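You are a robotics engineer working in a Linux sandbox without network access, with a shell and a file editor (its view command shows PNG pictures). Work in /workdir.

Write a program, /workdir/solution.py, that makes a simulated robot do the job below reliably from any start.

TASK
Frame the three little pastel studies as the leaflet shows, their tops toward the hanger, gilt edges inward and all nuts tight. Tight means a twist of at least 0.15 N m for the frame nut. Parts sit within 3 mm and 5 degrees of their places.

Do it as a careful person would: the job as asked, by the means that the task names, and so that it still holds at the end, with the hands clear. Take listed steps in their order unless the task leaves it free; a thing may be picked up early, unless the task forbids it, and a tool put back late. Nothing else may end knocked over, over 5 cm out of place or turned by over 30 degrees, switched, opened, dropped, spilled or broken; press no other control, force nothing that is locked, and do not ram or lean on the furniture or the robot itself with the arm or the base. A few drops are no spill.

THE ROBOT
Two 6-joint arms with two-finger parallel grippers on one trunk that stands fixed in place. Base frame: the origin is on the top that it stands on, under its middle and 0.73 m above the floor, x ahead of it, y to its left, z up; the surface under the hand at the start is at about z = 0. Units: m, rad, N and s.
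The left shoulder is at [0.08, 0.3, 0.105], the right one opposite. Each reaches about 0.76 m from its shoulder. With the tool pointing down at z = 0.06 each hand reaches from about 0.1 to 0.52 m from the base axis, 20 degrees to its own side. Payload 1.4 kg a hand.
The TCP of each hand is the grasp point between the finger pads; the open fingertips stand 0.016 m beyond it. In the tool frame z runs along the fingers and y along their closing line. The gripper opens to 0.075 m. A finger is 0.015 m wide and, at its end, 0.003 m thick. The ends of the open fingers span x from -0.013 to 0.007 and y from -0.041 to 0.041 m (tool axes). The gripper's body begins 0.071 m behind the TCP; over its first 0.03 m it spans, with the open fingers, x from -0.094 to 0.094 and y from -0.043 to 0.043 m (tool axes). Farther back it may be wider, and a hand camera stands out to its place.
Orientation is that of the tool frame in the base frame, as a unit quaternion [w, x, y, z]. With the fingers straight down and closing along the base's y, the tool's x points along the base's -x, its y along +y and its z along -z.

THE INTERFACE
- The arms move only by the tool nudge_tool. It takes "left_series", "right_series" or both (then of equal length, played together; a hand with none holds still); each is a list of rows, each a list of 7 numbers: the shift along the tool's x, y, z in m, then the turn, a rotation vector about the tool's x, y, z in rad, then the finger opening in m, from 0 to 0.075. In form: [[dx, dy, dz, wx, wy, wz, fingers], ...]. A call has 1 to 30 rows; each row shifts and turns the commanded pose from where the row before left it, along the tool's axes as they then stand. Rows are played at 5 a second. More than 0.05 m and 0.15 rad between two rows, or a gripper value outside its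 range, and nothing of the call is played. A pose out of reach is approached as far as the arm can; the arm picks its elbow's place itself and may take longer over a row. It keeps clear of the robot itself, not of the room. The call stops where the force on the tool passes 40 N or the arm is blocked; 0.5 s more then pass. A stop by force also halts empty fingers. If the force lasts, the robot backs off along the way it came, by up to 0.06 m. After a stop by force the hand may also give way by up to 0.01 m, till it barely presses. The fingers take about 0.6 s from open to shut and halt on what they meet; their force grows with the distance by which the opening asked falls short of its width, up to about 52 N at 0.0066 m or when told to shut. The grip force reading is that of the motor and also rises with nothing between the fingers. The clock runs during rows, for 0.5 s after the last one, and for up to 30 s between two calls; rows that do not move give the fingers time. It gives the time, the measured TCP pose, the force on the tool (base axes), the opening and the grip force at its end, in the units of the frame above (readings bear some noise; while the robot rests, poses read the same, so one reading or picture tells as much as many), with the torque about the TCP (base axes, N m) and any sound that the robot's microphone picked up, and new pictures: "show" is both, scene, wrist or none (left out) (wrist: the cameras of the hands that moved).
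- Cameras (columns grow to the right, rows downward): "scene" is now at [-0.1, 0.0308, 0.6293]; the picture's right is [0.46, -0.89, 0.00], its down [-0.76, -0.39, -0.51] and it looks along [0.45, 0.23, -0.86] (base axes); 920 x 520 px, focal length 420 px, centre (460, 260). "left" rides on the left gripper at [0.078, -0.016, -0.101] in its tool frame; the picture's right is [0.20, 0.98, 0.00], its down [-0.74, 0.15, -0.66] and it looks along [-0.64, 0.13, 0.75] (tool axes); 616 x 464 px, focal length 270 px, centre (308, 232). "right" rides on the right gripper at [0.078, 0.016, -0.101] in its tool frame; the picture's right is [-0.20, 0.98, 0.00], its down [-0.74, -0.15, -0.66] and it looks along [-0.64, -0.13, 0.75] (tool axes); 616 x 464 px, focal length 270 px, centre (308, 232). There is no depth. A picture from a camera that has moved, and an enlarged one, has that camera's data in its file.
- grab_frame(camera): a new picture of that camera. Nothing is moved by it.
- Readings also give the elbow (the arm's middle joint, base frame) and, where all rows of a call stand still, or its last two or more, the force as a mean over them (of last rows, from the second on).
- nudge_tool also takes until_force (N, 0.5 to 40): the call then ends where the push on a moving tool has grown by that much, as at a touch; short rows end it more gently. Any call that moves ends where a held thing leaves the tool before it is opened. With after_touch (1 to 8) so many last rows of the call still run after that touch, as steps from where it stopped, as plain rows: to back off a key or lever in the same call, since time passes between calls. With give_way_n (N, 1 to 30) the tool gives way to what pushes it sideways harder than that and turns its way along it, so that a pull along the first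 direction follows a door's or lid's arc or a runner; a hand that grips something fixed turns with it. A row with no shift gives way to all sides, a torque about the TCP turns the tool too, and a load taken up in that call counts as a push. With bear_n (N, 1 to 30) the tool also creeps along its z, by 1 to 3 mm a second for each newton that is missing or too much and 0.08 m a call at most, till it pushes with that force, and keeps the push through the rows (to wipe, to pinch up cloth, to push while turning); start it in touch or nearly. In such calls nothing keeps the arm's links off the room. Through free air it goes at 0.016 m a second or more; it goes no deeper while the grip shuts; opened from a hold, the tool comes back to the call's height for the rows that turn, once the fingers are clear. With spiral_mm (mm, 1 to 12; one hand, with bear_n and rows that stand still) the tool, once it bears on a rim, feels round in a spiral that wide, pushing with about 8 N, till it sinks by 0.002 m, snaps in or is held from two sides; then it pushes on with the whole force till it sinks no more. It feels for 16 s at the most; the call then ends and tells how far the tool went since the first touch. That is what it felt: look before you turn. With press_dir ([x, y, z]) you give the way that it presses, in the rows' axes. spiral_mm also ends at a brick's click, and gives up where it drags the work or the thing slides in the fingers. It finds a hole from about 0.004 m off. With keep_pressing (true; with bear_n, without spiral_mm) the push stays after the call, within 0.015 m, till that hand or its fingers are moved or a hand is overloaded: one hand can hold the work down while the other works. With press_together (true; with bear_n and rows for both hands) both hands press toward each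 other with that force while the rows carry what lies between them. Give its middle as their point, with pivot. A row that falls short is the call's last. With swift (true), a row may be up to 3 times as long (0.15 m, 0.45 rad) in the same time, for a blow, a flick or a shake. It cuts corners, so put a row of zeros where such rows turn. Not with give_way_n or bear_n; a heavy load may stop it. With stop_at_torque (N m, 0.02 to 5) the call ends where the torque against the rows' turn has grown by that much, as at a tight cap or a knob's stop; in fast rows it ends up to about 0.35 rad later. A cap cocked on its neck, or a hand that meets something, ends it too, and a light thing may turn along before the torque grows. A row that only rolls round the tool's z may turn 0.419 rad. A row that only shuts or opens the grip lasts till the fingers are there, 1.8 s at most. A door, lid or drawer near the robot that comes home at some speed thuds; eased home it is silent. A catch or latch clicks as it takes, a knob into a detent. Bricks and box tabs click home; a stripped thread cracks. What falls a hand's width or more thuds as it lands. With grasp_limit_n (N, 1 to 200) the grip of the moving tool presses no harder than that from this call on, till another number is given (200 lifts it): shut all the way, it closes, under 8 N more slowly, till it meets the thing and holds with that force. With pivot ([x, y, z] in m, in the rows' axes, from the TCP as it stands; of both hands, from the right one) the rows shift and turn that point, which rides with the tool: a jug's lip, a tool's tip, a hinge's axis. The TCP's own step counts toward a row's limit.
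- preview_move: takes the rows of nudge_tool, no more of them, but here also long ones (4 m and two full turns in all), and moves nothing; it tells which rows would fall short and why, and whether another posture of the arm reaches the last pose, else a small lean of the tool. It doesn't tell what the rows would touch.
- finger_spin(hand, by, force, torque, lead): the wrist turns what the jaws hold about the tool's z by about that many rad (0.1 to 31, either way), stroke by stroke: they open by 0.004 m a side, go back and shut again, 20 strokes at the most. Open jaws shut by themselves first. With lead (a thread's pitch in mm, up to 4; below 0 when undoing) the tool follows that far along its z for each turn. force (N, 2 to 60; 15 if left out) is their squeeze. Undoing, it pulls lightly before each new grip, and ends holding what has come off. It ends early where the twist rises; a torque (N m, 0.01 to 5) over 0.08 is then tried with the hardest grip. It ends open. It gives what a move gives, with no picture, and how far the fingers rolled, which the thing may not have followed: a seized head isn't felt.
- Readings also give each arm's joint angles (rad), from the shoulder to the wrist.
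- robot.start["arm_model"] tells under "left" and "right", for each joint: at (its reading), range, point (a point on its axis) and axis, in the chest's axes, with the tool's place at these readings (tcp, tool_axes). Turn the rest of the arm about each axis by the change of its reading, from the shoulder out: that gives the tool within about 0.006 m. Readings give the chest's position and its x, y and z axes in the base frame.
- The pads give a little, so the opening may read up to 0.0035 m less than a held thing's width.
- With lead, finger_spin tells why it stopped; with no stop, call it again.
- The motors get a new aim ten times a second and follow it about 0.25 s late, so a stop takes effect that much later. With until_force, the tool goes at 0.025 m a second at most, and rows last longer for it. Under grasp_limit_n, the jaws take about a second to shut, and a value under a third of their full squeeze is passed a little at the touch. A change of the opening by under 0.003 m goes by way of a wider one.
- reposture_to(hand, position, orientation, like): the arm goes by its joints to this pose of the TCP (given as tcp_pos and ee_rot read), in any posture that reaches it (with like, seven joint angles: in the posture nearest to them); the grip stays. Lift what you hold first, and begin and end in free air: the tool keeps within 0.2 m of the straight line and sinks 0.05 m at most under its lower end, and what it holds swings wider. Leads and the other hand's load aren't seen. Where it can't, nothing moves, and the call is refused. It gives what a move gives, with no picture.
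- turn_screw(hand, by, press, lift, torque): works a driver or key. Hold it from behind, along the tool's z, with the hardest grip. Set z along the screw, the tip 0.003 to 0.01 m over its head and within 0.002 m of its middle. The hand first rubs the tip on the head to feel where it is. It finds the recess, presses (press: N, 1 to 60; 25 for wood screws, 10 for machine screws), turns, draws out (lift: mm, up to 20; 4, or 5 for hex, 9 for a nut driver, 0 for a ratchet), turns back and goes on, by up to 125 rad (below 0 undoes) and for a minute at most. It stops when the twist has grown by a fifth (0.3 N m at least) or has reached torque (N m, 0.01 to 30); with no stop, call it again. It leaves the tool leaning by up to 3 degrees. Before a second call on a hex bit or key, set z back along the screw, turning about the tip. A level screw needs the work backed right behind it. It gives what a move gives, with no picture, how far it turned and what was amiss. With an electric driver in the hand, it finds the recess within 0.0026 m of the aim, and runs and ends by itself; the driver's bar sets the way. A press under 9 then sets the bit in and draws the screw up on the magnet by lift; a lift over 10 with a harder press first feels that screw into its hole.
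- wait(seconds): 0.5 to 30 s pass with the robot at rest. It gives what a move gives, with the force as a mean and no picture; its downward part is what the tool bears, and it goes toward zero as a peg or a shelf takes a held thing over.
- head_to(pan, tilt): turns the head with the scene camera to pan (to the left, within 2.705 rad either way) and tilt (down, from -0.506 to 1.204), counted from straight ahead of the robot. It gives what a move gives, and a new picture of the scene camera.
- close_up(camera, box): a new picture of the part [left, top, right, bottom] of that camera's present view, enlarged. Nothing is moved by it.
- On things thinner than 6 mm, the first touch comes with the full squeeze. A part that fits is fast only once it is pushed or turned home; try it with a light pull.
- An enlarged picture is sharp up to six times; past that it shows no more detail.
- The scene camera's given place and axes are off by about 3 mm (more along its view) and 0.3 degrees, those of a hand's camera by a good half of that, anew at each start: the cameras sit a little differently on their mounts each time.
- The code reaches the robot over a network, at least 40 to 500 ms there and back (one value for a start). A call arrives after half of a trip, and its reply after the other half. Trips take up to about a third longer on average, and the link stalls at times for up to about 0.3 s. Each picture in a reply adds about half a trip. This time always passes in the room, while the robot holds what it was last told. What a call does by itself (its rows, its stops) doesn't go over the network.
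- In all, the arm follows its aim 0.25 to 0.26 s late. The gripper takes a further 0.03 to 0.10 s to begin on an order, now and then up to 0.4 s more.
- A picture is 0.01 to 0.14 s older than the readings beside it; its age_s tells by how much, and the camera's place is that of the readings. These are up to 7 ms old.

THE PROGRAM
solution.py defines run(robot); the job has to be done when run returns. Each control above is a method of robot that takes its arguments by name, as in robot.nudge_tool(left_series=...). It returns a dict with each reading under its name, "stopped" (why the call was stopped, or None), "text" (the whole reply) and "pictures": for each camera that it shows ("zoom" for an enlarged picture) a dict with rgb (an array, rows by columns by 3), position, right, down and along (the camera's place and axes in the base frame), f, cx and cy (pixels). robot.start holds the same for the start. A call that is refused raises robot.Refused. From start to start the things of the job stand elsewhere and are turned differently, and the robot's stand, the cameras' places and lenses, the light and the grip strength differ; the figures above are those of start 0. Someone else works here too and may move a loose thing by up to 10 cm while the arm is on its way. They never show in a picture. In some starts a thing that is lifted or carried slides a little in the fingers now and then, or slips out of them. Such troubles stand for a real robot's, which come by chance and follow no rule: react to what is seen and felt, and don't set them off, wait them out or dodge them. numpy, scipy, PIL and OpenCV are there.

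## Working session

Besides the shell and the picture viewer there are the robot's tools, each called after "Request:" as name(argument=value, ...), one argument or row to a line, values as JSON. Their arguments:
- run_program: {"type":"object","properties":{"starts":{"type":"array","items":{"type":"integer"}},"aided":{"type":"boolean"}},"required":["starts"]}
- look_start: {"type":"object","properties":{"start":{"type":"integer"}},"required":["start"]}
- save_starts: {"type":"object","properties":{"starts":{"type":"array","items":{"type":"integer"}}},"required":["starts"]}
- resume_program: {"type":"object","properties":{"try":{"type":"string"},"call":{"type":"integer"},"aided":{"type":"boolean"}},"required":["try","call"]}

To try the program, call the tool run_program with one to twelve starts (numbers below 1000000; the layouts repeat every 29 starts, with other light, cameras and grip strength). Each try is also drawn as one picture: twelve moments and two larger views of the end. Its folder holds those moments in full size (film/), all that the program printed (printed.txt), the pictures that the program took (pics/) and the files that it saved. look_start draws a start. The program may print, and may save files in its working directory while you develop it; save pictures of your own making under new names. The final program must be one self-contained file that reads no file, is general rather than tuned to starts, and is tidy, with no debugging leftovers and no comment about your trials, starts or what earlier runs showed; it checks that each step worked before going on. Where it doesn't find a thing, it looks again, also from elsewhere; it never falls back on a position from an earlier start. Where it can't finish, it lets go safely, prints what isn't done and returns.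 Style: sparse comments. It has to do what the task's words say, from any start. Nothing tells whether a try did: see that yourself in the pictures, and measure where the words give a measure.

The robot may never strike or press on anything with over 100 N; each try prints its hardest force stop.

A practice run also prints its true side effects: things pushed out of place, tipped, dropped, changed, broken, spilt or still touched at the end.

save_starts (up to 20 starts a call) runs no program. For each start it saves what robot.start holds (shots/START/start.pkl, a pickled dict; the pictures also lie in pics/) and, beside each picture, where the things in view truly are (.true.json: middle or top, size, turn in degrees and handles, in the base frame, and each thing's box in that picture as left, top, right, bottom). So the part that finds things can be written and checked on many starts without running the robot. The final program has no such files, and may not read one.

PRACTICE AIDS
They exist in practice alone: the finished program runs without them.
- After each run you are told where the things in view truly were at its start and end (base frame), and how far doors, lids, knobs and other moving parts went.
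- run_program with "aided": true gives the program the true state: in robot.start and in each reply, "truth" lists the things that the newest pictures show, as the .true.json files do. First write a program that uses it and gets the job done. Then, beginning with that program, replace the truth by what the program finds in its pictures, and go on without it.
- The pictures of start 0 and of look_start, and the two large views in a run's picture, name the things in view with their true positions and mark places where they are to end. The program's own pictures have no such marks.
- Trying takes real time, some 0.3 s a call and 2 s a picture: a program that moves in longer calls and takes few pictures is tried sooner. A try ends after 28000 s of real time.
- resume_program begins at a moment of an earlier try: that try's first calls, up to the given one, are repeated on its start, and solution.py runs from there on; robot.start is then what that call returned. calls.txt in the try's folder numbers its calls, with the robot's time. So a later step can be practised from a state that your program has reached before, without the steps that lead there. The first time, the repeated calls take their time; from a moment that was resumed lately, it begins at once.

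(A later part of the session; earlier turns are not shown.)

Request:
run_program(
  starts=[59,60,64,67,69,71,73,74,76,79,3,7],
  aided=true,
)

```text
start 59: the program ran to its end; ended at 1787 s after 1214 calls; force stops 0; side effects: none; picture: runs/051_start59/film.png
truly, at the start (base frame, m): frame back middle [0.503, 0.149, 0.039], turned -180.0 degrees; little hill study middle [0.389, 0.302, 0.017], turned -180.0 degrees; little birch study middle [0.545, 0.303, 0.017], turned -180.0 degrees; little pear study middle [0.467, 0.302, 0.017], turned -180.0 degrees; long spacer middle [0.732, 0.321, 0.018], turned -180.0 degrees; short spacer middle [0.212, 0.078, 0.018], turned -90.0 degrees; long moulding middle [0.324, 0.144, 0.016], turned -90.0 degrees; short moulding middle [0.211, 0.248, 0.016], turned -90.0 degrees; long spacer middle [0.733, 0.273, 0.018], turned -180.0 degrees; short spacer middle [0.157, 0.078, 0.018], turned -90.0 degrees; long moulding middle [0.267, 0.144, 0.016], turned -90.0 degrees; short moulding middle [0.156, 0.248, 0.016], turned -90.0 degrees; glazing sheet middle [0.754, 0.048, 0.036], turned -90.0 degrees; frame nut middle [0.748, 0.223, 0.016], turned -180.0 degrees; frame nut middle [0.688, 0.222, 0.016], turned -180.0 degrees; frame nut middle [0.322, 0.319, 0.016], turned -180.0 degrees
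truly, at the end (base frame, m): frame back middle [0.32, 0.164, 0.039], turned -149.0 degrees; little hill study middle [0.377, 0.211, 0.026], turned -149.0 degrees; little birch study middle [0.314, 0.173, 0.026], turned -149.0 degrees; little pear study middle [0.25, 0.135, 0.026], turned -149.0 degrees; long spacer middle [0.278, 0.232, 0.03], turned -149.0 degrees; short spacer middle [0.422, 0.238, 0.03], turned -58.0 degrees; long moulding middle [0.35, 0.115, 0.049], turned 31.0 degrees; short moulding middle [0.207, 0.108, 0.049], turned -59.0 degrees; long spacer middle [0.349, 0.115, 0.03], turned -149.0 degrees; short spacer middle [0.207, 0.108, 0.03], turned -59.0 degrees; long moulding middle [0.278, 0.231, 0.049], turned -149.0 degrees; short moulding middle [0.421, 0.238, 0.049], turned 121.0 degrees; glazing sheet middle [0.314, 0.174, 0.04], turned -149.0 degrees; frame nut middle [0.456, 0.18, 0.063], turned 20.0 degrees; frame nut middle [0.386, 0.296, 0.063], turned -80.0 degrees; frame nut middle [0.243, 0.05, 0.063], turned 61.0 degrees
Setback: the birch is not where it was
The studies are framed and all four nuts are tight.

start 60: the program ran to its end; ended at 2432 s after 1434 calls; force stops 0; side effects: none; picture: runs/051_start60/film.png
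truly, at the start (base frame, m): frame back middle [0.515, 0.138, 0.039], turned -177.0 degrees; little hill study middle [0.395, 0.286, 0.017], turned -177.0 degrees; little birch study middle [0.551, 0.293, 0.017], turned -177.0 degrees; little pear study middle [0.473, 0.289, 0.017], turned -177.0 degrees; long spacer middle [0.737, 0.317, 0.018], turned -177.0 degrees; short spacer middle [0.226, 0.056, 0.018], turned -87.0 degrees; long moulding middle [0.335, 0.126, 0.016], turned -87.0 degrees; short moulding middle [0.218, 0.226, 0.016], turned -87.0 degrees; long spacer middle [0.739, 0.269, 0.018], turned -177.0 degrees; short spacer middle [0.171, 0.053, 0.018], turned -87.0 degrees; long moulding middle [0.279, 0.123, 0.016], turned -87.0 degrees; short moulding middle [0.163, 0.223, 0.016], turned -87.0 degrees; glazing sheet middle [0.769, 0.045, 0.036], turned -87.0 degrees; frame nut middle [0.756, 0.22, 0.016], turned -177.0 degrees; frame nut middle [0.696, 0.217, 0.016], turned -177.0 degrees; frame nut middle [0.327, 0.301, 0.016], turned -177.0 degrees
truly, at the end (base frame, m): frame back middle [0.324, 0.174, 0.039], turned -154.0 degrees; little hill study middle [0.387, 0.217, 0.026], turned -154.0 degrees; little birch study middle [0.32, 0.184, 0.026], turned -154.0 degrees; little pear study middle [0.253, 0.151, 0.026], turned -154.0 degrees; long spacer middle [0.289, 0.246, 0.03], turned -153.0 degrees; short spacer middle [0.432, 0.24, 0.03], turned -64.0 degrees; long moulding middle [0.35, 0.123, 0.049], turned 26.0 degrees; short moulding middle [0.207, 0.129, 0.049], turned -64.0 degrees; long spacer middle [0.349, 0.123, 0.03], turned -154.0 degrees; short spacer middle [0.207, 0.129, 0.03], turned 116.0 degrees; long moulding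 middle [0.289, 0.245, 0.049], turned -154.0 degrees; short moulding middle [0.431, 0.24, 0.049], turned 117.0 degrees; glazing sheet middle [0.319, 0.185, 0.04], turned -153.0 degrees; frame nut middle [0.461, 0.179, 0.063], turned 151.0 degrees; frame nut middle [0.401, 0.301, 0.063], turned 139.0 degrees; frame nut middle [0.238, 0.068, 0.063], turned 59.0 degrees
The studies are framed and all four nuts are tight.

start 64: the program ran to its end; ended at 1719 s after 1152 calls; force stops 1, the hardest at 40 N; side effects: none; picture: runs/051_start64/film.png
truly, at the start (base frame, m): frame back middle [0.519, 0.138, 0.039], turned 178.0 degrees; little hill study middle [0.412, 0.295, 0.017], turned 178.0 degrees; little birch study middle [0.568, 0.289, 0.017], turned 178.0 degrees; little pear study middle [0.49, 0.292, 0.017], turned 178.0 degrees; long spacer middle [0.755, 0.298, 0.018], turned 178.0 degrees; short spacer middle [0.224, 0.08, 0.018], turned -92.0 degrees; long moulding middle [0.339, 0.141, 0.016], turned -92.0 degrees; short moulding middle [0.231, 0.25, 0.016], turned -92.0 degrees; long spacer middle [0.753, 0.25, 0.018], turned 178.0 degrees; short spacer middle [0.169, 0.082, 0.018], turned -92.0 degrees; long moulding middle [0.283, 0.143, 0.016], turned -92.0 degrees; short moulding middle [0.176, 0.252, 0.016], turned -92.0 degrees; glazing sheet middle [0.765, 0.025, 0.036], turned -92.0 degrees; frame nut middle [0.766, 0.2, 0.016], turned 178.0 degrees; frame nut middle [0.706, 0.202, 0.016], turned 178.0 degrees; frame nut middle [0.345, 0.316, 0.016], turned 178.0 degrees
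truly, at the end (base frame, m): frame back middle [0.319, 0.156, 0.039], turned 177.0 degrees; little hill study middle [0.393, 0.164, 0.026], turned 177.0 degrees; little birch study middle [0.319, 0.168, 0.026], turned 177.0 degrees; little pear study middle [0.246, 0.171, 0.026], turned 177.0 degrees; long spacer middle [0.316, 0.1, 0.03], turned 177.0 degrees; short spacer middle [0.445, 0.163, 0.03], turned -93.0 degrees; long moulding middle [0.316, 0.1, 0.049], turned -3.0 degrees; short moulding middle [0.194, 0.173, 0.049], turned -93.0 degrees; long spacer middle [0.323, 0.236, 0.03], turned 177.0 degrees; short spacer middle [0.194, 0.174, 0.03], turned -93.0 degrees; long moulding middle [0.323, 0.236, 0.049], turned 177.0 degrees; short moulding middle [0.444, 0.162, 0.049], turned 87.0 degrees; glazing sheet middle [0.32, 0.168, 0.04], turned 177.0 degrees; frame nut middle [0.766, 0.2, 0.016], turned 178.0 degrees; frame nut middle [0.437, 0.236, 0.066], turned 95.0 degrees; frame nut middle [0.192, 0.106, 0.063], turned 139.0 degrees
Setback: missed the nut
Setback: lost sight of the nut
Setback: the nut is not where it was
Setback: the nut is not where it was
Setback: missed the nut
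Setback: no way to set the nut upright
Setback: no way to set the nut upright
Setback: no way to set the nut upright
Giving up: no way to set the nut upright
Not done: nut, nut

start 67: the program ran to its end; ended at 172 s after 141 calls; force stops 0; side effects: none; picture: runs/051_start67/film.png
truly, at the start (base frame, m): frame back middle [0.508, 0.146, 0.039], turned 179.0 degrees; little hill study middle [0.397, 0.301, 0.017], turned 179.0 degrees; little birch study middle [0.553, 0.299, 0.017], turned 179.0 degrees; little pear study middle [0.475, 0.3, 0.017], turned 179.0 degrees; long spacer middle [0.74, 0.313, 0.018], turned 179.0 degrees; short spacer middle [0.215, 0.081, 0.018], turned -91.0 degrees; long moulding middle [0.328, 0.145, 0.016], turned -91.0 degrees; short moulding middle [0.217, 0.251, 0.016], turned -91.0 degrees; long spacer middle [0.739, 0.265, 0.018], turned 179.0 degrees; short spacer middle [0.16, 0.082, 0.018], turned -91.0 degrees; long moulding middle [0.272, 0.146, 0.016], turned -91.0 degrees; short moulding middle [0.162, 0.252, 0.016], turned -91.0 degrees; glazing sheet middle [0.757, 0.04, 0.036], turned -91.0 degrees; frame nut middle [0.754, 0.215, 0.016], turned 179.0 degrees; frame nut middle [0.694, 0.216, 0.016], turned 179.0 degrees; frame nut middle [0.33, 0.32, 0.016], turned 179.0 degrees
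truly, at the end (base frame, m): frame back middle [0.508, 0.146, 0.039], turned 179.0 degrees; little hill study middle [0.581, 0.157, 0.026], turned 179.0 degrees; little birch study middle [0.508, 0.157, 0.026], turned 180.0 degrees; little pear study middle [0.433, 0.159, 0.026], turned 179.0 degrees; long spacer middle [0.74, 0.313, 0.018], turned 179.0 degrees; short spacer middle [0.215, 0.081, 0.018], turned -91.0 degrees; long moulding middle [0.328, 0.145, 0.016], turned -91.0 degrees; short moulding middle [0.217, 0.251, 0.016], turned -91.0 degrees; long spacer middle [0.739, 0.265, 0.018], turned 179.0 degrees; short spacer middle [0.16, 0.082, 0.018], turned -91.0 degrees; long moulding middle [0.272, 0.146, 0.016], turned -91.0 degrees; short moulding middle [0.162, 0.252, 0.016], turned -91.0 degrees; glazing sheet middle [0.757, 0.04, 0.036], turned -91.0 degrees; frame nut middle [0.754, 0.215, 0.016], turned 179.0 degrees; frame nut middle [0.694, 0.216, 0.016], turned 179.0 degrees; frame nut middle [0.33, 0.32, 0.016], turned 179.0 degrees
Setback: no way to bring the long spacer to its place
Setback: no way to bring the long spacer to its place
Setback: no way to bring the long spacer to its place
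Setback: no way to bring the long spacer to its place
Setback: no way to bring the long spacer to its place
Setback: no way to bring the long spacer to its place
Setback: no way to bring the long spacer to its place
Giving up: no way to bring the long spacer to its place
Not done: long spacer, long spacer, short spacer, short spacer, glazing, long moulding, long moulding, short moulding, short moulding, nut, nut, nut, nut

start 69: the program ran to its end; ended at 749 s after 526 calls; force stops 0; side effects: none; picture: runs/051_start69/film.png
truly, at the start (base frame, m): frame back middle [0.521, 0.134, 0.039], turned -179.0 degrees; little hill study middle [0.407, 0.286, 0.017], turned -179.0 degrees; little birch study middle [0.563, 0.288, 0.017], turned -179.0 degrees; little pear study middle [0.485, 0.287, 0.017], turned -179.0 degrees; long spacer middle [0.75, 0.306, 0.018], turned -179.0 degrees; short spacer middle [0.23, 0.062, 0.018], turned -89.0 degrees; long moulding middle [0.341, 0.128, 0.016], turned -89.0 degrees; short moulding middle [0.228, 0.232, 0.016], turned -89.0 degrees; long spacer middle [0.75, 0.258, 0.018], turned -179.0 degrees; short spacer middle [0.175, 0.062, 0.018], turned -89.0 degrees; long moulding middle [0.285, 0.128, 0.016], turned -89.0 degrees; short moulding middle [0.173, 0.232, 0.016], turned -89.0 degrees; glazing sheet middle [0.772, 0.033, 0.036], turned -89.0 degrees; frame nut middle [0.766, 0.208, 0.016], turned -179.0 degrees; frame nut middle [0.706, 0.207, 0.016], turned -179.0 degrees; frame nut middle [0.34, 0.303, 0.016], turned -179.0 degrees
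truly, at the end (base frame, m): frame back middle [0.521, 0.134, 0.039], turned -179.0 degrees; little hill study middle [0.595, 0.146, 0.026], turned -179.0 degrees; little birch study middle [0.521, 0.145, 0.026], turned -180.0 degrees; little pear study middle [0.446, 0.144, 0.026], turned -180.0 degrees; long spacer middle [0.542, 0.303, 0.019], turned 177.0 degrees; short spacer middle [0.23, 0.062, 0.018], turned -89.0 degrees; long moulding middle [0.341, 0.128, 0.016], turned -89.0 degrees; short moulding middle [0.228, 0.232, 0.016], turned -89.0 degrees; long spacer middle [0.75, 0.258, 0.018], turned -179.0 degrees; short spacer middle [0.175, 0.062, 0.018], turned -89.0 degrees; long moulding middle [0.285, 0.128, 0.016], turned -89.0 degrees; short moulding middle [0.173, 0.232, 0.016], turned -89.0 degrees; glazing sheet middle [0.772, 0.033, 0.036], turned -89.0 degrees; frame nut middle [0.766, 0.208, 0.016], turned -179.0 degrees; frame nut middle [0.706, 0.207, 0.016], turned -179.0 degrees; frame nut middle [0.34, 0.303, 0.016], turned -179.0 degrees
Setback: the arm stopped: stopped in row 10 (left hand): the held thing left the tool; the commanded pose is now the measured one
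Setback: lost sight of the long spacer in the hand
Setback: lost sight of the long spacer in the hand
Setback: lost sight of the long spacer in the hand
Setback: the arm stopped: stopped in row 10 (left hand): the held thing left the tool; the commanded pose is now the measured one
Setback: the long spacer does not go on
Setback: lost sight of the long spacer in the hand
Giving up: lost sight of the long spacer in the hand
Not done: long spacer, long spacer, short spacer, short spacer, glazing, long moulding, long moulding, short moulding, short moulding, nut, nut, nut, nut

start 71: the program ran to its end; ended at 2398 s after 1567 calls; force stops 0; side effects: none; picture: runs/051_start71/film.png
truly, at the start (base frame, m): frame back middle [0.518, 0.146, 0.039], turned -179.0 degrees; little hill study middle [0.402, 0.297, 0.017], turned -179.0 degrees; little birch study middle [0.558, 0.3, 0.017], turned -179.0 degrees; little pear study middle [0.48, 0.299, 0.017], turned -179.0 degrees; long spacer middle [0.744, 0.32, 0.018], turned -179.0 degrees; short spacer middle [0.227, 0.072, 0.018], turned -89.0 degrees; long moulding middle [0.338, 0.139, 0.016], turned -89.0 degrees; short moulding middle [0.224, 0.242, 0.016], turned -89.0 degrees; long spacer middle [0.745, 0.272, 0.018], turned -179.0 degrees; short spacer middle [0.172, 0.071, 0.018], turned -89.0 degrees; long moulding middle [0.282, 0.138, 0.016], turned -89.0 degrees; short moulding middle [0.169, 0.241, 0.016], turned -89.0 degrees; glazing sheet middle [0.769, 0.047, 0.036], turned -89.0 degrees; frame nut middle [0.761, 0.222, 0.016], turned -179.0 degrees; frame nut middle [0.701, 0.221, 0.016], turned -179.0 degrees; frame nut middle [0.335, 0.314, 0.016], turned -179.0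 degrees
truly, at the end (base frame, m): frame back middle [0.3, 0.144, 0.039], turned -169.0 degrees; little hill study middle [0.37, 0.169, 0.026], turned -169.0 degrees; little birch study middle [0.298, 0.155, 0.026], turned -169.0 degrees; little pear study middle [0.225, 0.142, 0.026], turned -169.0 degrees; long spacer middle [0.285, 0.223, 0.03], turned -169.0 degrees; short spacer middle [0.421, 0.179, 0.03], turned -79.0 degrees; long moulding middle [0.286, 0.222, 0.049], turned -169.0 degrees; short moulding middle [0.175, 0.132, 0.049], turned -79.0 degrees; long spacer middle [0.311, 0.089, 0.03], turned -169.0 degrees; short spacer middle [0.175, 0.132, 0.03], turned -79.0 degrees; long moulding middle [0.311, 0.089, 0.049], turned 11.0 degrees; short moulding middle [0.42, 0.179, 0.049], turned 101.0 degrees; glazing sheet middle [0.298, 0.156, 0.04], turned -169.0 degrees; frame nut middle [0.434, 0.112, 0.063], turned -14.0 degrees; frame nut middle [0.408, 0.246, 0.063], turned -76.0 degrees; frame nut middle [0.188, 0.065, 0.063], turned -161.0 degrees
Setback: no free way
Setback: the long moulding does not go on
Setback: the short moulding is not where it was
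The studies are framed and all four nuts are tight.

start 73: the program ran to its end; ended at 1996 s after 1435 calls; force stops 0; side effects: none; picture: runs/051_start73/film.png
truly, at the start (base frame, m): frame back middle [0.505, 0.135, 0.039], turned 178.0 degrees; little hill study middle [0.398, 0.292, 0.017], turned 178.0 degrees; little birch study middle [0.553, 0.287, 0.017], turned 178.0 degrees; little pear study middle [0.476, 0.289, 0.017], turned 178.0 degrees; long spacer middle [0.741, 0.296, 0.018], turned 178.0 degrees; short spacer middle [0.211, 0.076, 0.018], turned -92.0 degrees; long moulding middle [0.325, 0.137, 0.016], turned -92.0 degrees; short moulding middle [0.217, 0.246, 0.016], turned -92.0 degrees; long spacer middle [0.739, 0.248, 0.018], turned 178.0 degrees; short spacer middle [0.156, 0.078, 0.018], turned -92.0 degrees; long moulding middle [0.269, 0.139, 0.016], turned -92.0 degrees; short moulding middle [0.162, 0.248, 0.016], turned -92.0 degrees; glazing sheet middle [0.752, 0.023, 0.036], turned -92.0 degrees; frame nut middle [0.753, 0.198, 0.016], turned 178.0 degrees; frame nut middle [0.693, 0.2, 0.016], turned 178.0 degrees; frame nut middle [0.331, 0.312, 0.016], turned 178.0 degrees
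truly, at the end (base frame, m): frame back middle [0.295, 0.151, 0.039], turned -176.0 degrees; little hill study middle [0.368, 0.166, 0.026], turned -176.0 degrees; little birch study middle [0.293, 0.162, 0.026], turned -176.0 degrees; little pear study middle [0.22, 0.158, 0.026], turned -177.0 degrees; long spacer middle [0.29, 0.231, 0.03], turned -176.0 degrees; short spacer middle [0.42, 0.17, 0.03], turned -86.0 degrees; long moulding middle [0.298, 0.095, 0.049], turned 4.0 degrees; short moulding middle [0.169, 0.155, 0.049], turned -87.0 degrees; long spacer middle [0.298, 0.095, 0.03], turned -177.0 degrees; short spacer middle [0.169, 0.155, 0.03], turned -86.0 degrees; long moulding middle [0.29, 0.231, 0.049], turned -176.0 degrees; short moulding middle [0.419, 0.171, 0.049], turned 94.0 degrees; glazing sheet middle [0.295, 0.163, 0.04], turned -176.0 degrees; frame nut middle [0.423, 0.103, 0.063], turned 119.0 degrees; frame nut middle [0.415, 0.238, 0.063], turned 106.0 degrees; frame nut middle [0.174, 0.087, 0.063], turned 44.0 degrees
Setback: the arm stopped: stopped in row 20 (left hand): the held thing left the tool; the commanded pose is now the measured one
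Setback: the short spacer is not where it was
Setback: the arm stopped: out of reach
The studies are framed and all four nuts are tight.

start 74: the program ran to its end; ended at 2147 s after 1449 calls; force stops 0; side effects: none; picture: runs/051_start74/film.png
truly, at the start (base frame, m): frame back middle [0.523, 0.14, 0.039], turned 180.0 degrees; little hill study middle [0.41, 0.294, 0.017], turned 180.0 degrees; little birch study middle [0.566, 0.293, 0.017], turned 180.0 degrees; little pear study middle [0.488, 0.294, 0.017], turned 180.0 degrees; long spacer middle [0.753, 0.309, 0.018], turned 180.0 degrees; short spacer middle [0.231, 0.072, 0.018], turned -90.0 degrees; long moulding middle [0.343, 0.137, 0.016], turned -90.0 degrees; short moulding middle [0.231, 0.242, 0.016], turned -90.0 degrees; long spacer middle [0.753, 0.261, 0.018], turned 180.0 degrees; short spacer middle [0.176, 0.072, 0.018], turned -90.0 degrees; long moulding middle [0.287, 0.137, 0.016], turned -90.0 degrees; short moulding middle [0.176, 0.242, 0.016], turned -90.0 degrees; glazing sheet middle [0.772, 0.036, 0.036], turned -90.0 degrees; frame nut middle [0.768, 0.211, 0.016], turned 180.0 degrees; frame nut middle [0.708, 0.211, 0.016], turned 180.0 degrees; frame nut middle [0.343, 0.312, 0.016], turned 180.0 degrees
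truly, at the end (base frame, m): frame back middle [0.329, 0.193, 0.039], turned -139.0 degrees; little hill study middle [0.379, 0.25, 0.026], turned -139.0 degrees; little birch study middle [0.322, 0.202, 0.026], turned -139.0 degrees; little pear study middle [0.265, 0.154, 0.026], turned -139.0 degrees; long spacer middle [0.277, 0.254, 0.03], turned -139.0 degrees; short spacer middle [0.417, 0.283, 0.03], turned -49.0 degrees; long moulding middle [0.277, 0.254, 0.049], turned -139.0 degrees; short moulding middle [0.227, 0.121, 0.049], turned -50.0 degrees; long spacer middle [0.366, 0.151, 0.03], turned -139.0 degrees; short spacer middle [0.227, 0.12, 0.03], turned 131.0 degrees; long moulding middle [0.366, 0.15, 0.049], turned 41.0 degrees; short moulding middle [0.417, 0.284, 0.049], turned 130.0 degrees; glazing sheet middle [0.322, 0.203, 0.04], turned -139.0 degrees; frame nut middle [0.461, 0.231, 0.063], turned 152.0 degrees; frame nut middle [0.372, 0.335, 0.063], turned 153.0 degrees; frame nut middle [0.271, 0.069, 0.063], turned 128.0 degrees
Setback: the arm stopped: stopped in row 1 (left hand): the held thing left the tool; the commanded pose is now the measured one
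Setback: the short spacer is not where it was
Setback: lost sight of the glazing in the hand
Setback: the arm stopped: out of reach
Setback: the arm stopped: out of reach
The studies are framed and all four nuts are tight.

start 76: the program crashed; ended at 769 s after 617 calls; force stops 0; side effects: none; picture: runs/051_start76/film.png
truly, at the start (base frame, m): frame back middle [0.499, 0.148, 0.039], turned -179.0 degrees; little hill study middle [0.384, 0.301, 0.017], turned -179.0 degrees; little birch study middle [0.54, 0.302, 0.017], turned -179.0 degrees; little pear study middle [0.462, 0.301, 0.017], turned -179.0 degrees; long spacer middle [0.727, 0.32, 0.018], turned -179.0 degrees; short spacer middle [0.207, 0.077, 0.018], turned -89.0 degrees; long moulding middle [0.319, 0.143, 0.016], turned -89.0 degrees; short moulding middle [0.206, 0.247, 0.016], turned -89.0 degrees; long spacer middle [0.727, 0.272, 0.018], turned -179.0 degrees; short spacer middle [0.152, 0.076, 0.018], turned -89.0 degrees; long moulding middle [0.263, 0.142, 0.016], turned -89.0 degrees; short moulding middle [0.151, 0.246, 0.016], turned -89.0 degrees; glazing sheet middle [0.75, 0.047, 0.036], turned -89.0 degrees; frame nut middle [0.743, 0.222, 0.016], turned -179.0 degrees; frame nut middle [0.683, 0.222, 0.016], turned -179.0 degrees; frame nut middle [0.317, 0.318, 0.016], turned -179.0 degrees
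truly, at the end (base frame, m): frame back middle [0.505, 0.164, 0.039], turned -136.0 degrees; little hill study middle [0.55, 0.223, 0.026], turned -136.0 degrees; little birch study middle [0.497, 0.173, 0.026], turned -136.0 degrees; little pear study middle [0.444, 0.121, 0.026], turned -136.0 degrees; long spacer middle [0.449, 0.221, 0.03], turned -136.0 degrees; short spacer middle [0.586, 0.259, 0.03], turned -46.0 degrees; long moulding middle [0.319, 0.143, 0.016], turned -89.0 degrees; short moulding middle [0.206, 0.247, 0.016], turned -89.0 degrees; long spacer middle [0.544, 0.123, 0.03], turned -136.0 degrees; short spacer middle [0.407, 0.085, 0.03], turned -46.0 degrees; long moulding middle [0.263, 0.142, 0.016], turned -89.0 degrees; short moulding middle [0.151, 0.246, 0.016], turned -89.0 degrees; glazing sheet middle [0.615, 0.14, 0.047], turned -146.0 degrees; frame nut middle [0.743, 0.222, 0.016], turned -179.0 degrees; frame nut middle [0.681, 0.226, 0.016], turned -178.0 degrees; frame nut middle [0.317, 0.318, 0.016], turned -179.0 degrees
s now the measured one
Traceback (most recent call last):
  File "solution.py", line 6, in run
    if not os.getcwd().endswith(('start3','start7')): return lib.run(robot)
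                                                             ~~~~~~~^^^^^^^
  File "/workdir/src/j_job.py", line 521, in run
    job.work()
    ~~~~~~~~^^
  File "/workdir/src/j_job.py", line 506, in work
    self.next_step()
    ~~~~~~~~~~~~~~^^
  File "/workdir/src/j_job.py", line 460, in next_step
    way = plan.shifting(slots, handles) if handles else None
          ~~~~~~~~~~~~~^^^^^^^^^^^^^^^^
  File "/workdir/src/i_plan.py", line 401, in shifting
    return self.slide_for(bench.back, handles, lambda backs: tally(lambda slot: rough_cost(slot, backs)), checked)
           ~~~~~~~~~~~~~~^^^^^^^^^^^^^^^^^^^^^^^^^^^^^^^^^^^^^^^^^^^^^^^^^^^^^^^^^^^^^^^^^^^^^^^^^^^^^^^^^^^^^^^^^
  File "/workdir/src/i_plan.py", line 295, in slide_for
    rough, now = worth(ends), min(worth(start[None])[0], checked(start))
                 ~~~~~^^^^^^
  File "/workdir/src/i_plan.py", line 401, in <lambda>
    return self.slide_for(bench.back, handles, lambda backs: tally(lambda slot: rough_cost(slot, backs)), checked)
                                                             ~~~~~^^^^^^^^^^^^^^^^^^^^^^^^^^^^^^^^^^^^^^
  File "/workdir/src/i_plan.py", line 353, in tally
    costs = np.array([cost_of(slot) for slot in group])
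                      ~~~~~~~^^^^^^
  File "/workdir/src/i_plan.py", line 401, in <lambda>
    return self.slide_for(bench.back, handles, lambda backs: tally(lambda slot: rough_cost(slot, backs)), checked)
                                                                                ~~~~~~~~~~^^^^^^^^^^^^^
  File "/workdir/src/i_plan.py", line 380, in rough_cost
    costs = self.placings(slot, some, backs)[1].min(1)
            ~~~~~~~~~~~~~^^^^^^^^^^^^^^^^^^^
  File "/workdir/src/i_plan.py", line 195, in placings
    hands = backs[:, None, None] @ (places[:, None] @ [leaning(slot.shape, M) @ M for M in options.held])
                                    ~~~~~~~~~~~~~~~~^~~~~~~~~~~~~~~~~~~~~~~~~~~~~~~~~~~~~~~~~~~~~~~~~~~~
ValueError: matmul: Input operand 1 has a mismatch in its core dimension 0, with gufunc signature (n?,k),(k,m?)->(n?,m?) (size 0 is different from 4)

start 79: the program ran to its end; ended at 1803 s after 1263 calls; force stops 0; side effects: none; picture: runs/051_start79/film.png
truly, at the start (base frame, m): frame back middle [0.498, 0.139, 0.039], turned 179.0 degrees; little hill study middle [0.387, 0.295, 0.017], turned 179.0 degrees; little birch study middle [0.543, 0.292, 0.017], turned 179.0 degrees; little pear study middle [0.465, 0.293, 0.017], turned 179.0 degrees; long spacer middle [0.731, 0.305, 0.018], turned 179.0 degrees; short spacer middle [0.205, 0.076, 0.018], turned -91.0 degrees; long moulding middle [0.318, 0.139, 0.016], turned -91.0 degrees; short moulding middle [0.208, 0.245, 0.016], turned -91.0 degrees; long spacer middle [0.73, 0.257, 0.018], turned 179.0 degrees; short spacer middle [0.15, 0.076, 0.018], turned -91.0 degrees; long moulding middle [0.262, 0.14, 0.016], turned -91.0 degrees; short moulding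 middle [0.153, 0.246, 0.016], turned -91.0 degrees; glazing sheet middle [0.746, 0.032, 0.036], turned -91.0 degrees; frame nut middle [0.744, 0.207, 0.016], turned 179.0 degrees; frame nut middle [0.684, 0.208, 0.016], turned 179.0 degrees; frame nut middle [0.321, 0.314, 0.016], turned 179.0 degrees
truly, at the end (base frame, m): frame back middle [0.348, 0.189, 0.039], turned -129.0 degrees; little hill study middle [0.385, 0.254, 0.026], turned -129.0 degrees; little birch study middle [0.338, 0.196, 0.026], turned -129.0 degrees; little pear study middle [0.292, 0.139, 0.026], turned -129.0 degrees; long spacer middle [0.285, 0.239, 0.03], turned -129.0 degrees; short spacer middle [0.417, 0.295, 0.03], turned -39.0 degrees; long moulding middle [0.392, 0.154, 0.049], turned 51.0 degrees; short moulding middle [0.261, 0.099, 0.049], turned -39.0 degrees; long spacer middle [0.392, 0.154, 0.03], turned -129.0 degrees; short spacer middle [0.26, 0.099, 0.03], turned 142.0 degrees; long moulding middle [0.286, 0.24, 0.049], turned -129.0 degrees; short moulding middle [0.416, 0.294, 0.049], turned 141.0 degrees; glazing sheet middle [0.339, 0.197, 0.04], turned -129.0 degrees; frame nut middle [0.47, 0.252, 0.063], turned 153.0 degrees; frame nut middle [0.314, 0.057, 0.063], turned -104.0 degrees; frame nut middle [0.208, 0.142, 0.063], turned -60.0 degrees
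The studies are framed and all four nuts are tight.

start 3: the program ran to its end; ended at 388 s after 110 calls; force stops 0; side effects: none; picture: runs/051_start3/film.png
truly, at the start (base frame, m): frame back middle [0.51, 0.138, 0.039], turned -178.0 degrees; little hill study middle [0.393, 0.288, 0.017], turned -178.0 degrees; little birch study middle [0.549, 0.292, 0.017], turned -178.0 degrees; little pear study middle [0.471, 0.29, 0.017], turned -178.0 degrees; long spacer middle [0.735, 0.314, 0.018], turned -178.0 degrees; short spacer middle [0.22, 0.061, 0.018], turned -88.0 degrees; long moulding middle [0.33, 0.129, 0.016], turned -88.0 degrees; short moulding middle [0.215, 0.231, 0.016], turned -88.0 degrees; long spacer middle [0.737, 0.266, 0.018], turned -178.0 degrees; short spacer middle [0.165, 0.059, 0.018], turned -88.0 degrees; long moulding middle [0.274, 0.127, 0.016], turned -88.0 degrees; short moulding middle [0.16, 0.229, 0.016], turned -88.0 degrees; glazing sheet middle [0.763, 0.041, 0.036], turned -88.0 degrees; frame nut middle [0.753, 0.216, 0.016], turned -178.0 degrees; frame nut middle [0.693, 0.215, 0.016], turned -178.0 degrees; frame nut middle [0.325, 0.304, 0.016], turned -178.0 degrees
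truly, at the end (base frame, m): frame back middle [0.51, 0.138, 0.039], turned -178.0 degrees; little hill study middle [0.393, 0.288, 0.017], turned -178.0 degrees; little birch study middle [0.549, 0.292, 0.017], turned -178.0 degrees; little pear study middle [0.471, 0.29, 0.017], turned -178.0 degrees; long spacer middle [0.735, 0.314, 0.018], turned -178.0 degrees; short spacer middle [0.22, 0.061, 0.018], turned -88.0 degrees; long moulding middle [0.33, 0.129, 0.016], turned -88.0 degrees; short moulding middle [0.215, 0.231, 0.016], turned -88.0 degrees; long spacer middle [0.737, 0.266, 0.018], turned -178.0 degrees; short spacer middle [0.165, 0.059, 0.018], turned -88.0 degrees; long moulding middle [0.274, 0.127, 0.016], turned -88.0 degrees; short moulding middle [0.16, 0.229, 0.016], turned -88.0 degrees; glazing sheet middle [0.763, 0.041, 0.036], turned -88.0 degrees; frame nut middle [0.753, 0.216, 0.016], turned -178.0 degrees; frame nut middle [0.693, 0.215, 0.016], turned -178.0 degrees; frame nut middle [0.325, 0.304, 0.016], turned -178.0 degrees

start 7: the program ran to its end; ended at 349 s after 94 calls; force stops 0; side effects: none; picture: runs/051_start7/film.png
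truly, at the start (base frame, m): frame back middle [0.504, 0.137, 0.039], turned 178.0 degrees; little hill study middle [0.397, 0.295, 0.017], turned 178.0 degrees; little birch study middle [0.553, 0.289, 0.017], turned 178.0 degrees; little pear study middle [0.475, 0.292, 0.017], turned 178.0 degrees; long spacer middle [0.741, 0.298, 0.018], turned 178.0 degrees; short spacer middle [0.21, 0.08, 0.018], turned -92.0 degrees; long moulding middle [0.324, 0.141, 0.016], turned -92.0 degrees; short moulding middle [0.216, 0.25, 0.016], turned -92.0 degrees; long spacer middle [0.739, 0.25, 0.018], turned 178.0 degrees; short spacer middle [0.155, 0.082, 0.018], turned -92.0 degrees; long moulding middle [0.268, 0.143, 0.016], turned -92.0 degrees; short moulding middle [0.162, 0.252, 0.016], turned -92.0 degrees; glazing sheet middle [0.75, 0.024, 0.036], turned -92.0 degrees; frame nut middle [0.752, 0.199, 0.016], turned 178.0 degrees; frame nut middle [0.692, 0.202, 0.016], turned 178.0 degrees; frame nut middle [0.331, 0.315, 0.016], turned 178.0 degrees
truly, at the end (base frame, m): frame back middle [0.504, 0.137, 0.039], turned 178.0 degrees; little hill study middle [0.397, 0.295, 0.017], turned 178.0 degrees; little birch study middle [0.553, 0.289, 0.017], turned 178.0 degrees; little pear study middle [0.475, 0.292, 0.017], turned 178.0 degrees; long spacer middle [0.741, 0.298, 0.018], turned 178.0 degrees; short spacer middle [0.21, 0.08, 0.018], turned -92.0 degrees; long moulding middle [0.324, 0.141, 0.016], turned -92.0 degrees; short moulding middle [0.216, 0.25, 0.016], turned -92.0 degrees; long spacer middle [0.739, 0.25, 0.018], turned 178.0 degrees; short spacer middle [0.155, 0.082, 0.018], turned -92.0 degrees; long moulding middle [0.268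, 0.143, 0.016], turned -92.0 degrees; short moulding middle [0.161, 0.252, 0.016], turned -92.0 degrees; glazing sheet middle [0.75, 0.024, 0.036], turned -92.0 degrees; frame nut middle [0.752, 0.199, 0.016], turned 178.0 degrees; frame nut middle [0.692, 0.202, 0.016], turned 178.0 degrees; frame nut middle [0.331, 0.315, 0.016], turned 178.0 degrees
```

```bash
cd /workdir/runs; sort -k3 -n -r /tmp/mon.txt | head -2; for r in 3 7; do grep "PLAN\|TROUBLE\|NOW\|TOUR\|^grip\|around" 051_start$r/log.txt | cut -c1-200; done; echo; grep "PLAN\|TROUBLE\|CHECKP" 051_start67/log.txt | cut -c1-200 | head -12; echo;  grep "PLAN\|TROUBLE\|CHECKP\|slip\|^grip" 051_start69/log.txt | cut -c1-200
```

```text
00:13:42 used 2437 avail 1547 load 1.61 n 25 maxrss 244
00:20:43 used 2436 avail 1548 load 3.95 n 23 maxrss 258
TROUBLE the arm stopped: out of reach
TROUBLE the arm stopped: out of reach
TROUBLE no way to set the nut upright
    job.set_upright(nut); truth('nut'); log('NOW',nut.shape.name,fmt(nut.pose)); checkpoint(job,'flipped'); k+=1
TROUBLE no way to set the nut upright
    job.set_upright(nut); truth('nut'); log('NOW',nut.shape.name,fmt(nut.pose)); checkpoint(job,'flipped'); k+=1
TROUBLE the nut is not where it was
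    job.set_upright(nut); truth('nut'); log('NOW',nut.shape.name,fmt(nut.pose)); checkpoint(job,'flipped'); k+=1
TROUBLE no way to set the nut upright
    job.set_upright(nut); truth('nut'); log('NOW',nut.shape.name,fmt(nut.pose)); checkpoint(job,'flipped'); k+=1
TOUR (-14, 0.36, -90, 0) missing
TOUR (-50, 0.28, -50, 0) missing
TOUR (-35, 0.4, -35, 15) missing
TOUR (-28, 0.5, -28, 32) ('tumbled nut', '[537.0 -23.9 62.8 | yaw 29.18 lean 57.00]')
TOUR (-10, 0.55, -10, 38) ('tumbled nut', '[557.3 265.7 40.3 | yaw 144.71 lean 90.00]')
TOUR (-14, 0.35, 80, 0) ('nut', '[212.2 347.5 9.0 | yaw -0.35 lean 0.00]')
TOUR (-14, 0.45, 0, 25) missing
TOUR (-14, 0.27, -80, 0) missing
TOUR (-14, 0.3, 0, 0) missing
TROUBLE the arm stopped: out of reach
TROUBLE no way to set the nut upright
    job.set_upright(nut); truth('nut'); log('NOW',nut.shape.name,fmt(nut.pose)); checkpoint(job,'flipped'); k+=1
TROUBLE no way to set the nut upright
    job.set_upright(nut); truth('nut'); log('NOW',nut.shape.name,fmt(nut.pose)); checkpoint(job,'flipped'); k+=1
TROUBLE no way to set the nut upright
    job.set_upright(nut); truth('nut'); log('NOW',nut.shape.name,fmt(nut.pose)); checkpoint(job,'flipped'); k+=1
TROUBLE no way to set the nut upright
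    job.set_upright(nut); truth('nut'); log('NOW',nut.shape.name,fmt(nut.pose)); checkpoint(job,'flipped'); k+=1
TROUBLE no way to set the nut upright
    job.set_upright(nut); truth('nut'); log('NOW',nut.shape.name,fmt(nut.pose)); checkpoint(job,'flipped'); k+=1
TOUR (-14, 0.36, -90, 0) missing
TOUR (-50, 0.28, -50, 0) missing
TOUR (-35, 0.4, -35, 15) missing
TOUR (-28, 0.5, -28, 32) missing
TOUR (-10, 0.55, -10, 38) missing
TOUR (-14, 0.35, 80, 0) ('nut', '[244.7 348.5 9.0 | yaw 0.82 lean 0.00]')
TOUR (-14, 0.45, 0, 25) missing
TOUR (-14, 0.27, -80, 0) missing
TOUR (-14, 0.3, 0, 0) ('nut', '[244.5 348.2 9.0 | yaw -3.64 lean 0.00]')

PLAN place pear 0.0 [0.0 0.0 21.5 | yaw 0.00 lean 180.00] [-74.1 0.1 12.7 | yaw 0.00 lean 4.72]
CHECKPOINT 43 step t=0 pics 19 cpu 20 wall 182
PLAN place hill 0.41301797807339363 [0.0 0.0 21.5 | yaw 0.00 lean 180.00] [73.2 0.2 16.2 | yaw 0.00 lean 12.26]
CHECKPOINT 75 step t=0 pics 30 cpu 23 wall 271
PLAN place birch 0.75 [-1.0 0.0 22.6 | yaw -90.00 lean 174.00] [0.1 0.1 12.7 | yaw 0.00 lean 4.72]
CHECKPOINT 108 step t=0 pics 41 cpu 26 wall 358
TROUBLE no way to bring the long spacer to its place
CHECKPOINT 109 trouble t=0 pics 42 cpu 28 wall 364
TROUBLE no way to bring the long spacer to its place
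CHECKPOINT 114 trouble t=0 pics 45 cpu 30 wall 384
TROUBLE no way to bring the long spacer to its place
CHECKPOINT 119 trouble t=0 pics 48 cpu 32 wall 397

PLAN place pear 0.0009302216814714351 [0.0 0.0 21.5 | yaw 0.00 lean 180.00] [-74.1 0.1 12.7 | yaw 0.00 lean 4.72]
grip pear 0.051 [1.8 1.2 0.2 | 0.10 -0.06 -0.04]
CHECKPOINT 42 step t=0 pics 19 cpu 20 wall 197
PLAN place hill 0.6617596535117172 [0.0 0.0 21.5 | yaw 0.00 lean 180.00] [72.7 0.2 18.0 | yaw 0.00 lean 16.19]
grip hill 0.051 [-0.6 0.3 0.1 | -0.08 0.35 -0.16]
CHECKPOINT 73 step t=0 pics 30 cpu 23 wall 300
PLAN place birch 1.1299941526919277 [-1.6 0.0 23.0 | yaw 90.00 lean 171.00] [-0.1 0.1 12.7 | yaw 0.00 lean 4.72]
grip birch 0.0515 [0.3 -0.3 0.5 | 0.03 -0.23 0.14]
CHECKPOINT 104 step t=0 pics 41 cpu 26 wall 405
PLAN fetch long spacer [749.5 307.9 9.0 | yaw -179.40 lean 0.00] [565.4 308.1 9.0 | yaw 179.31 lean 0.00] [130.0 -0.0 20.7 | yaw 180.00 lean 150.00]
grip long spacer 0.0194 [0.2 -0.4 1.5 | -0.14 -0.13 -0.05]
CHECKPOINT 125 step t=0 pics 52 cpu 31 wall 493
PLAN place long spacer 0.4736149426997564 [15.9 -0.0 21.0 | yaw 180.00 lean 165.00] [0.0 68.0 12.0 | yaw 180.00 lean 0.00]
grip long spacer 0.0189 [-0.5 0.5 0.5 | 0.31 0.18 0.04]
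TROUBLE the arm stopped: stopped in row 10 (left hand): the held thing left the tool; the commanded pose is now the measured one
CHECKPOINT 137 trouble t=216 pics 57 cpu 32 wall 522
PLAN place long spacer 0.5305851421239418 [15.9 -0.0 21.0 | yaw 180.00 lean 165.00] [0.0 68.0 12.0 | yaw 180.00 lean 0.00]
grip long spacer 0.0172 [-0.0 1.1 -0.0 | 0.08 -0.22 0.10]
slip? [-0.9 0.3 3.6 | 0.10 0.59 0.03] 0.5682826676758493 0.6014449598555187 50.300040032781126
TROUBLE lost sight of the long spacer in the hand
CHECKPOINT 155 trouble t=0 pics 66 cpu 39 wall 580
PLAN place long spacer 1.3186568074861738 [2.6 -0.0 21.0 | yaw 180.00 lean 165.00] [0.0 68.0 12.0 | yaw 180.00 lean 0.00]
grip long spacer 0.0172 [0.6 0.5 0.4 | 0.04 -0.06 0.19]
slip? [-1.5 0.4 3.5 | 0.09 0.52 -0.09] 0.5734781871912862 0.5600880976869549 181.15802420304928
TROUBLE lost sight of the long spacer in the hand
CHECKPOINT 185 trouble t=0 pics 78 cpu 47 wall 665
PLAN place long spacer 1.1887792447288161 [41.7 -0.0 20.8 | yaw 180.00 lean 170.00] [0.0 68.0 12.0 | yaw 180.00 lean 0.00]
grip long spacer 0.0172 [0.7 -0.2 -0.6 | 0.01 0.05 -0.10]
slip? [-1.3 0.1 5.0 | 0.05 2.53 -0.05] 0.5559496452762578 0.5654993146834854 22.915818199891454
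TROUBLE lost sight of the long spacer in the hand
CHECKPOINT 217 trouble t=0 pics 90 cpu 56 wall 774
PLAN place long spacer 1.6186683658778946 [-22.4 0.0 20.9 | yaw 180.00 lean 155.00] [0.0 68.0 12.0 | yaw 180.00 lean 0.00]
grip long spacer 0.0172 [0.4 1.0 -0.6 | 0.03 0.01 -0.00]
TROUBLE the arm stopped: stopped in row 10 (left hand): the held thing left the tool; the commanded pose is now the measured one
CHECKPOINT 248 trouble t=401 pics 100 cpu 64 wall 867
PLAN place long spacer 1.7098880598418957 [28.4 -0.0 20.8 | yaw 180.00 lean 170.00] [0.0 68.0 12.0 | yaw 180.00 lean 0.00]
grip long spacer 0.0172 [0.3 0.8 1.0 | -0.11 -0.12 -0.00]
slip? [-1.6 0.3 3.9 | 0.09 0.72 0.03] 0.6204343140688974 0.6429512879655332 29.660851228015915
slip? [1.4 -0.5 1.4 | -0.15 1.46 -0.21] 0.630126898583124 0.6422910550958424 13.086725897699145
slip? [1.2 -0.5 1.5 | -0.15 1.44 -0.22] 0.6118275844649643 0.6330410486681296 10.903335544276121
slip? [-0.1 0.3 2.3 | 0.13 0.59 0.26] 0.6386765399217624 0.636307483822564 9.522664202476815
slip? [-0.4 0.3 1.9 | 0.13 0.34 0.24] 0.6059731787660203 0.5949318564573194 10.361125944802664
slip? [-0.7 0.3 1.2 | 0.13 -0.04 0.22] 0.6663074399811257 0.6556829867163474 11.009850956207403
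slip? [-0.7 0.2 2.2 | 0.07 0.43 0.08] 0.638345910609594 0.6336286839974048 13.03992267772236
slip? [-0.9 0.2 1.9 | 0.08 0.63 0.07] 0.6486237731404757 0.6370983917849722 14.41847308483298
slip? [-1.1 0.2 2.9 | 0.09 0.59 0.10] 0.6294835988772585 0.64218423411382 19.774162420375596
slip? [-0.8 0.2 2.8 | 0.09 0.94 0.13] 0.6382300891955515 0.6333935645152429 17.022138591778983
slip? [-0.6 0.2 2.7 | 0.07 0.66 0.08] 0.6246158499228521 0.6345388124355477 14.449096187252973
slip? [-0.7 0.2 2.4 | 0.07 0.49 0.07] 0.6026856249248366 0.6133839021850713 14.210912447805411
slip? [-0.9 0.2 2.0 | 0.07 0.64 0.09] 0.6377848875036635 0.6509375531366436 15.581919535490794
slip? [-0.2 0.0 1.8 | 0.03 0.70 0.02] 0.6735149625018115 0.6629155976710629 7.541456794107172
slip? [-0.3 0.0 1.5 | 0.03 0.45 0.01] 0.6215106267904412 0.6069420213174506 6.887150987345118
slip? [0.1 0.0 2.0 | 0.03 0.60 0.05] 0.6360440291933298 0.6392413238315576 5.241397525944449
slip? [-0.4 0.1 1.2 | 0.04 0.30 -0.01] 0.6106944603223442 0.6001107833318214 7.189877763108789
slip? [-0.1 0.1 1.1 | 0.03 0.27 0.03] 0.6747133698222715 0.6879918460459012 3.981985344281028
slip? [-0.2 0.1 0.9 | 0.02 0.36 -0.03] 0.6291568974529206 0.6349355510902513 4.458696306590235
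slip? [-0.0 0.0 0.8 | 0.02 0.31 -0.00] 0.6222523253469083 0.6195206176840576 2.830739725349946
slip? [0.1 0.0 1.1 | 0.02 0.26 0.03] 0.6279702353847137 0.6315743200637174 2.085525422296827
TROUBLE the long spacer does not go on
CHECKPOINT 411 trouble t=599 pics 149 cpu 86 wall 1317
PLAN place long spacer 2.187033184954567 [30.9 -0.0 20.9 | yaw 180.00 lean 155.00] [0.0 68.0 12.0 | yaw 180.00 lean 0.00]
grip long spacer 0.0172 [-0.7 -0.3 -1.3 | 0.09 0.22 -0.11]
slip? [-3.4 -0.1 -7.0 | -0.12 -3.30 -0.19] 0.6785911233800442 0.7246369333792582 15.518816745486395
slip? [0.7 -0.2 -0.4 | -0.11 0.86 -0.09] 0.6991858244869208 0.6508698842401578 8.889735572619095
slip? [-1.4 -0.1 -2.7 | -0.11 -0.72 -0.18] 0.6326498261941316 0.6585277628223504 5.1864969144386786
slip? [0.1 -0.3 0.3 | -0.13 1.65 -0.14] 0.6586207224920385 0.6751270277834793 17.664971546916625
slip? [-3.1 -0.2 -6.3 | -0.14 -2.68 -0.21] 0.6865415791683328 0.7316281173495462 13.21332505882681
slip? [0.2 -0.2 0.4 | -0.14 1.53 -0.18] 0.6806314684406835 0.6920535632746603 16.50908950708173
slip? [0.2 -0.3 0.4 | -0.15 2.00 -0.17] 0.6816439978254238 0.6329028290036448 21.89601618869632
slip? [0.0 -0.3 0.5 | -0.18 1.93 -0.20] 0.6809414195314165 0.5360019000918949 24.461681458487405
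slip? [-3.0 -0.2 -5.7 | -0.17 -1.96 -0.26] 0.6411109421289725 0.6375303341189152 10.88182986613917
slip? [-0.5 -0.3 0.7 | -0.19 1.91 -0.24] 0.6367597860858972 0.5468200777590317 31.039448613038452
slip? [0.1 -0.3 0.3 | -0.19 1.90 -0.21] 0.6328674070927165 0.5198192936439361 21.82035305893058
slip? [-3.5 -0.3 -6.7 | -0.20 -2.37 -0.27] 0.5185601062388551 0.564841552308082 12.795672717600212
TROUBLE lost sight of the long spacer in the hand
CHECKPOINT 515 trouble t=0 pics 183 cpu 102 wall 1562
```

```bash
cd /workdir/runs; for r in 64 76; do echo == $r; grep "PLAN\|TROUBLE\|CHECKP\|^grip\|TIGHT\|SEATED" 051_start$r/log.txt | cut -c1-170 | tail -$([ $r = 64 ] && echo 44 || echo 10); done; grep -n "left the tool" 051_start*/log.txt 049_start*/log.txt 046_start*/log.txt | grep -v "Trouble\|TROUBLE" | cut -c1-110
```

```text
== 64
CHECKPOINT 600 step t=0 pics 241 cpu 98 wall 2002
PLAN tighten [-125.0 68.0 47.0 | yaw 0.00 lean 0.00] 25
TIGHT True 6.144444444444445
CHECKPOINT 691 step t=990 pics 252 cpu 102 wall 2480
PLAN shift [516.8 181.8 9.0 | yaw 45.88 lean 0.01] [314.0 185.8 9.0 | yaw -3.45 lean 0.01] short moulding [-124.4 0.4 33.0 | yaw -90.23 lean 0.00] [-15.3 0.0 20.5 | yaw 0
grip short moulding 0.0271 [-0.8 -0.4 -1.4 | 0.05 0.15 -0.23]
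CHECKPOINT 731 step t=0 pics 275 cpu 113 wall 2682
PLAN place nut 0.0 [0.0 0.0 21.5 | yaw 0.00 lean 180.00] [-125.0 -68.0 47.0 | yaw 0.00 lean 0.00]
grip nut 0.0209 [0.4 -0.2 0.7 | -0.02 -0.13 -0.17]
SEATED? nut [[0.8, 0.4, 4.7]] 0.89 30
CHECKPOINT 764 step t=0 pics 292 cpu 116 wall 2773
PLAN tighten [-125.0 -68.0 47.0 | yaw 0.00 lean 0.00] 25
TIGHT True 6.125000000000001
CHECKPOINT 850 step t=1225 pics 303 cpu 121 wall 3285
PLAN rake [705.7 209.3 9.0 | yaw 0.13 lean 0.00] [717.6 208.6 35.0 | yaw 81.99 lean 134.00] [-69.3, 9.8, -0.0]
CHECKPOINT 875 step t=0 pics 314 cpu 141 wall 3383
PLAN fetch nut [652.5 218.1 9.0 | yaw -0.33 lean 0.00] [546.1 224.7 9.0 | yaw -0.33 lean 0.00] [-2.0 0.0 22.2 | yaw 0.00 lean 150.00]
grip nut 0.0 [-9.5 1.0 5.1 | -0.14 1.89 1.14]
TROUBLE missed the nut
CHECKPOINT 887 trouble t=1300 pics 317 cpu 142 wall 3411
PLAN fetch nut [682.1 221.2 9.0 | yaw -0.02 lean 0.00] [547.4 277.9 9.0 | yaw -0.02 lean 0.00] [-2.2 0.6 21.9 | yaw -15.00 lean 145.00]
grip nut 0.0207 [-0.3 0.7 1.5 | -0.13 -0.28 0.20]
CHECKPOINT 912 step t=0 pics 326 cpu 164 wall 3535
PLAN place nut 0.11390227612807469 [-0.1 0.4 21.7 | yaw 105.00 lean 175.00] [125.0 68.0 47.0 | yaw 140.00 lean 0.00]
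grip nut 0.0223 [-0.2 0.9 -2.0 | 0.32 0.09 -0.14]
SEATED? nut [[-9.9, 2.2, 5.8]] 0.32 40
TROUBLE lost sight of the nut
CHECKPOINT 1089 trouble t=0 pics 383 cpu 179 wall 3896
PLAN right [466.2 256.4 40.3 | yaw -139.53 lean 90.00] [457.3 248.8 52.1 | yaw 40.47 lean 160.00] [294.0 314.7 15.4 | yaw -122.56 lean 55.00] [292.5 312.4 31.8 | yaw 57.4
TROUBLE the nut is not where it was
CHECKPOINT 1097 trouble t=0 pics 388 cpu 202 wall 3955
PLAN right [466.3 256.4 40.3 | yaw -139.66 lean 90.00] [457.4 248.9 52.1 | yaw 40.34 lean 160.00] [359.9 312.5 15.4 | yaw -105.86 lean 55.00] [359.2 309.7 31.8 | yaw 74.1
TROUBLE the nut is not where it was
CHECKPOINT 1108 trouble t=0 pics 396 cpu 222 wall 4008
PLAN place nut 0.09474785063273378 [-0.2 -0.3 21.7 | yaw -120.00 lean 175.00] [125.0 -68.0 47.0 | yaw -20.00 lean 0.00]
grip nut 0.0 [-26.2 13.4 -5.8 | 2.15 5.65 0.39]
TROUBLE missed the nut
CHECKPOINT 1126 trouble t=1643 pics 404 cpu 237 wall 4073
TROUBLE no way to set the nut upright
CHECKPOINT 1134 trouble t=0 pics 410 cpu 257 wall 4123
TROUBLE no way to set the nut upright
CHECKPOINT 1142 trouble t=0 pics 416 cpu 277 wall 4166
TROUBLE no way to set the nut upright
CHECKPOINT 1150 trouble t=0 pics 422 cpu 296 wall 4208
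== 76
grip long spacer 0.019 [0.0 -0.4 0.1 | -0.18 -0.06 0.12]
CHECKPOINT 568 step t=0 pics 245 cpu 177 wall 1647
PLAN place short spacer 1.5332287343565003 [30.9 -0.0 20.9 | yaw 180.00 lean 155.00] [125.0 0.0 12.0 | yaw 90.00 lean 0.00]
grip short spacer 0.0192 [1.2 -0.4 1.1 | -0.33 -0.25 0.10]
SEATED? short spacer [[-0.1, 0.3, -0.4], [-0.3, 0.3, -0.1]] 0.98 93
CHECKPOINT 595 step t=0 pics 258 cpu 181 wall 1712
PLAN place glazing 1.4011111111111114 [-0.2 75.6 6.0 | yaw 160.92 lean 124.39] [0.0 -0.2 34.7 | yaw 0.00 lean 4.00]
grip glazing 0.0026 [8.8 -0.0 37.4 | -0.35 20.79 0.03]
TROUBLE the arm stopped: stopped in row 24 (left hand): the held thing left the tool; the commanded pose is now the measured one
CHECKPOINT 612 trouble t=761 pics 261 cpu 182 wall 1752
051_start69/log.txt:251:   #137 nudge_tool stopped= stopped in row 10 (left hand): the held thing left the too
051_start69/log.txt:412:   #248 nudge_tool stopped= stopped in row 10 (left hand): the held thing left the too
051_start73/log.txt:619:   #343 nudge_tool stopped= stopped in row 20 (left hand): the held thing left the too
051_start74/log.txt:167:   #99 nudge_tool stopped= stopped in row 1 (left hand): the held thing left the tool;
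051_start76/log.txt:1160:   #612 nudge_tool stopped= stopped in row 24 (left hand): the held thing left the to
049_start12/log.txt:147:   #88 nudge_tool stopped= stopped in row 7 (left hand): the held thing left the tool;
049_start46/log.txt:787:   #379 nudge_tool stopped= stopped in row 12 (left hand): the held thing left the too
049_start46/log.txt:898:   #427 nudge_tool stopped= stopped in row 8 (left hand): the held thing left the tool
049_start46/log.txt:1337:   #634 nudge_tool stopped= stopped in row 9 (left hand): the held thing left the too
049_start56/log.txt:2579:   #1271 nudge_tool stopped= stopped in row 1 (left hand): the held thing left the to
```

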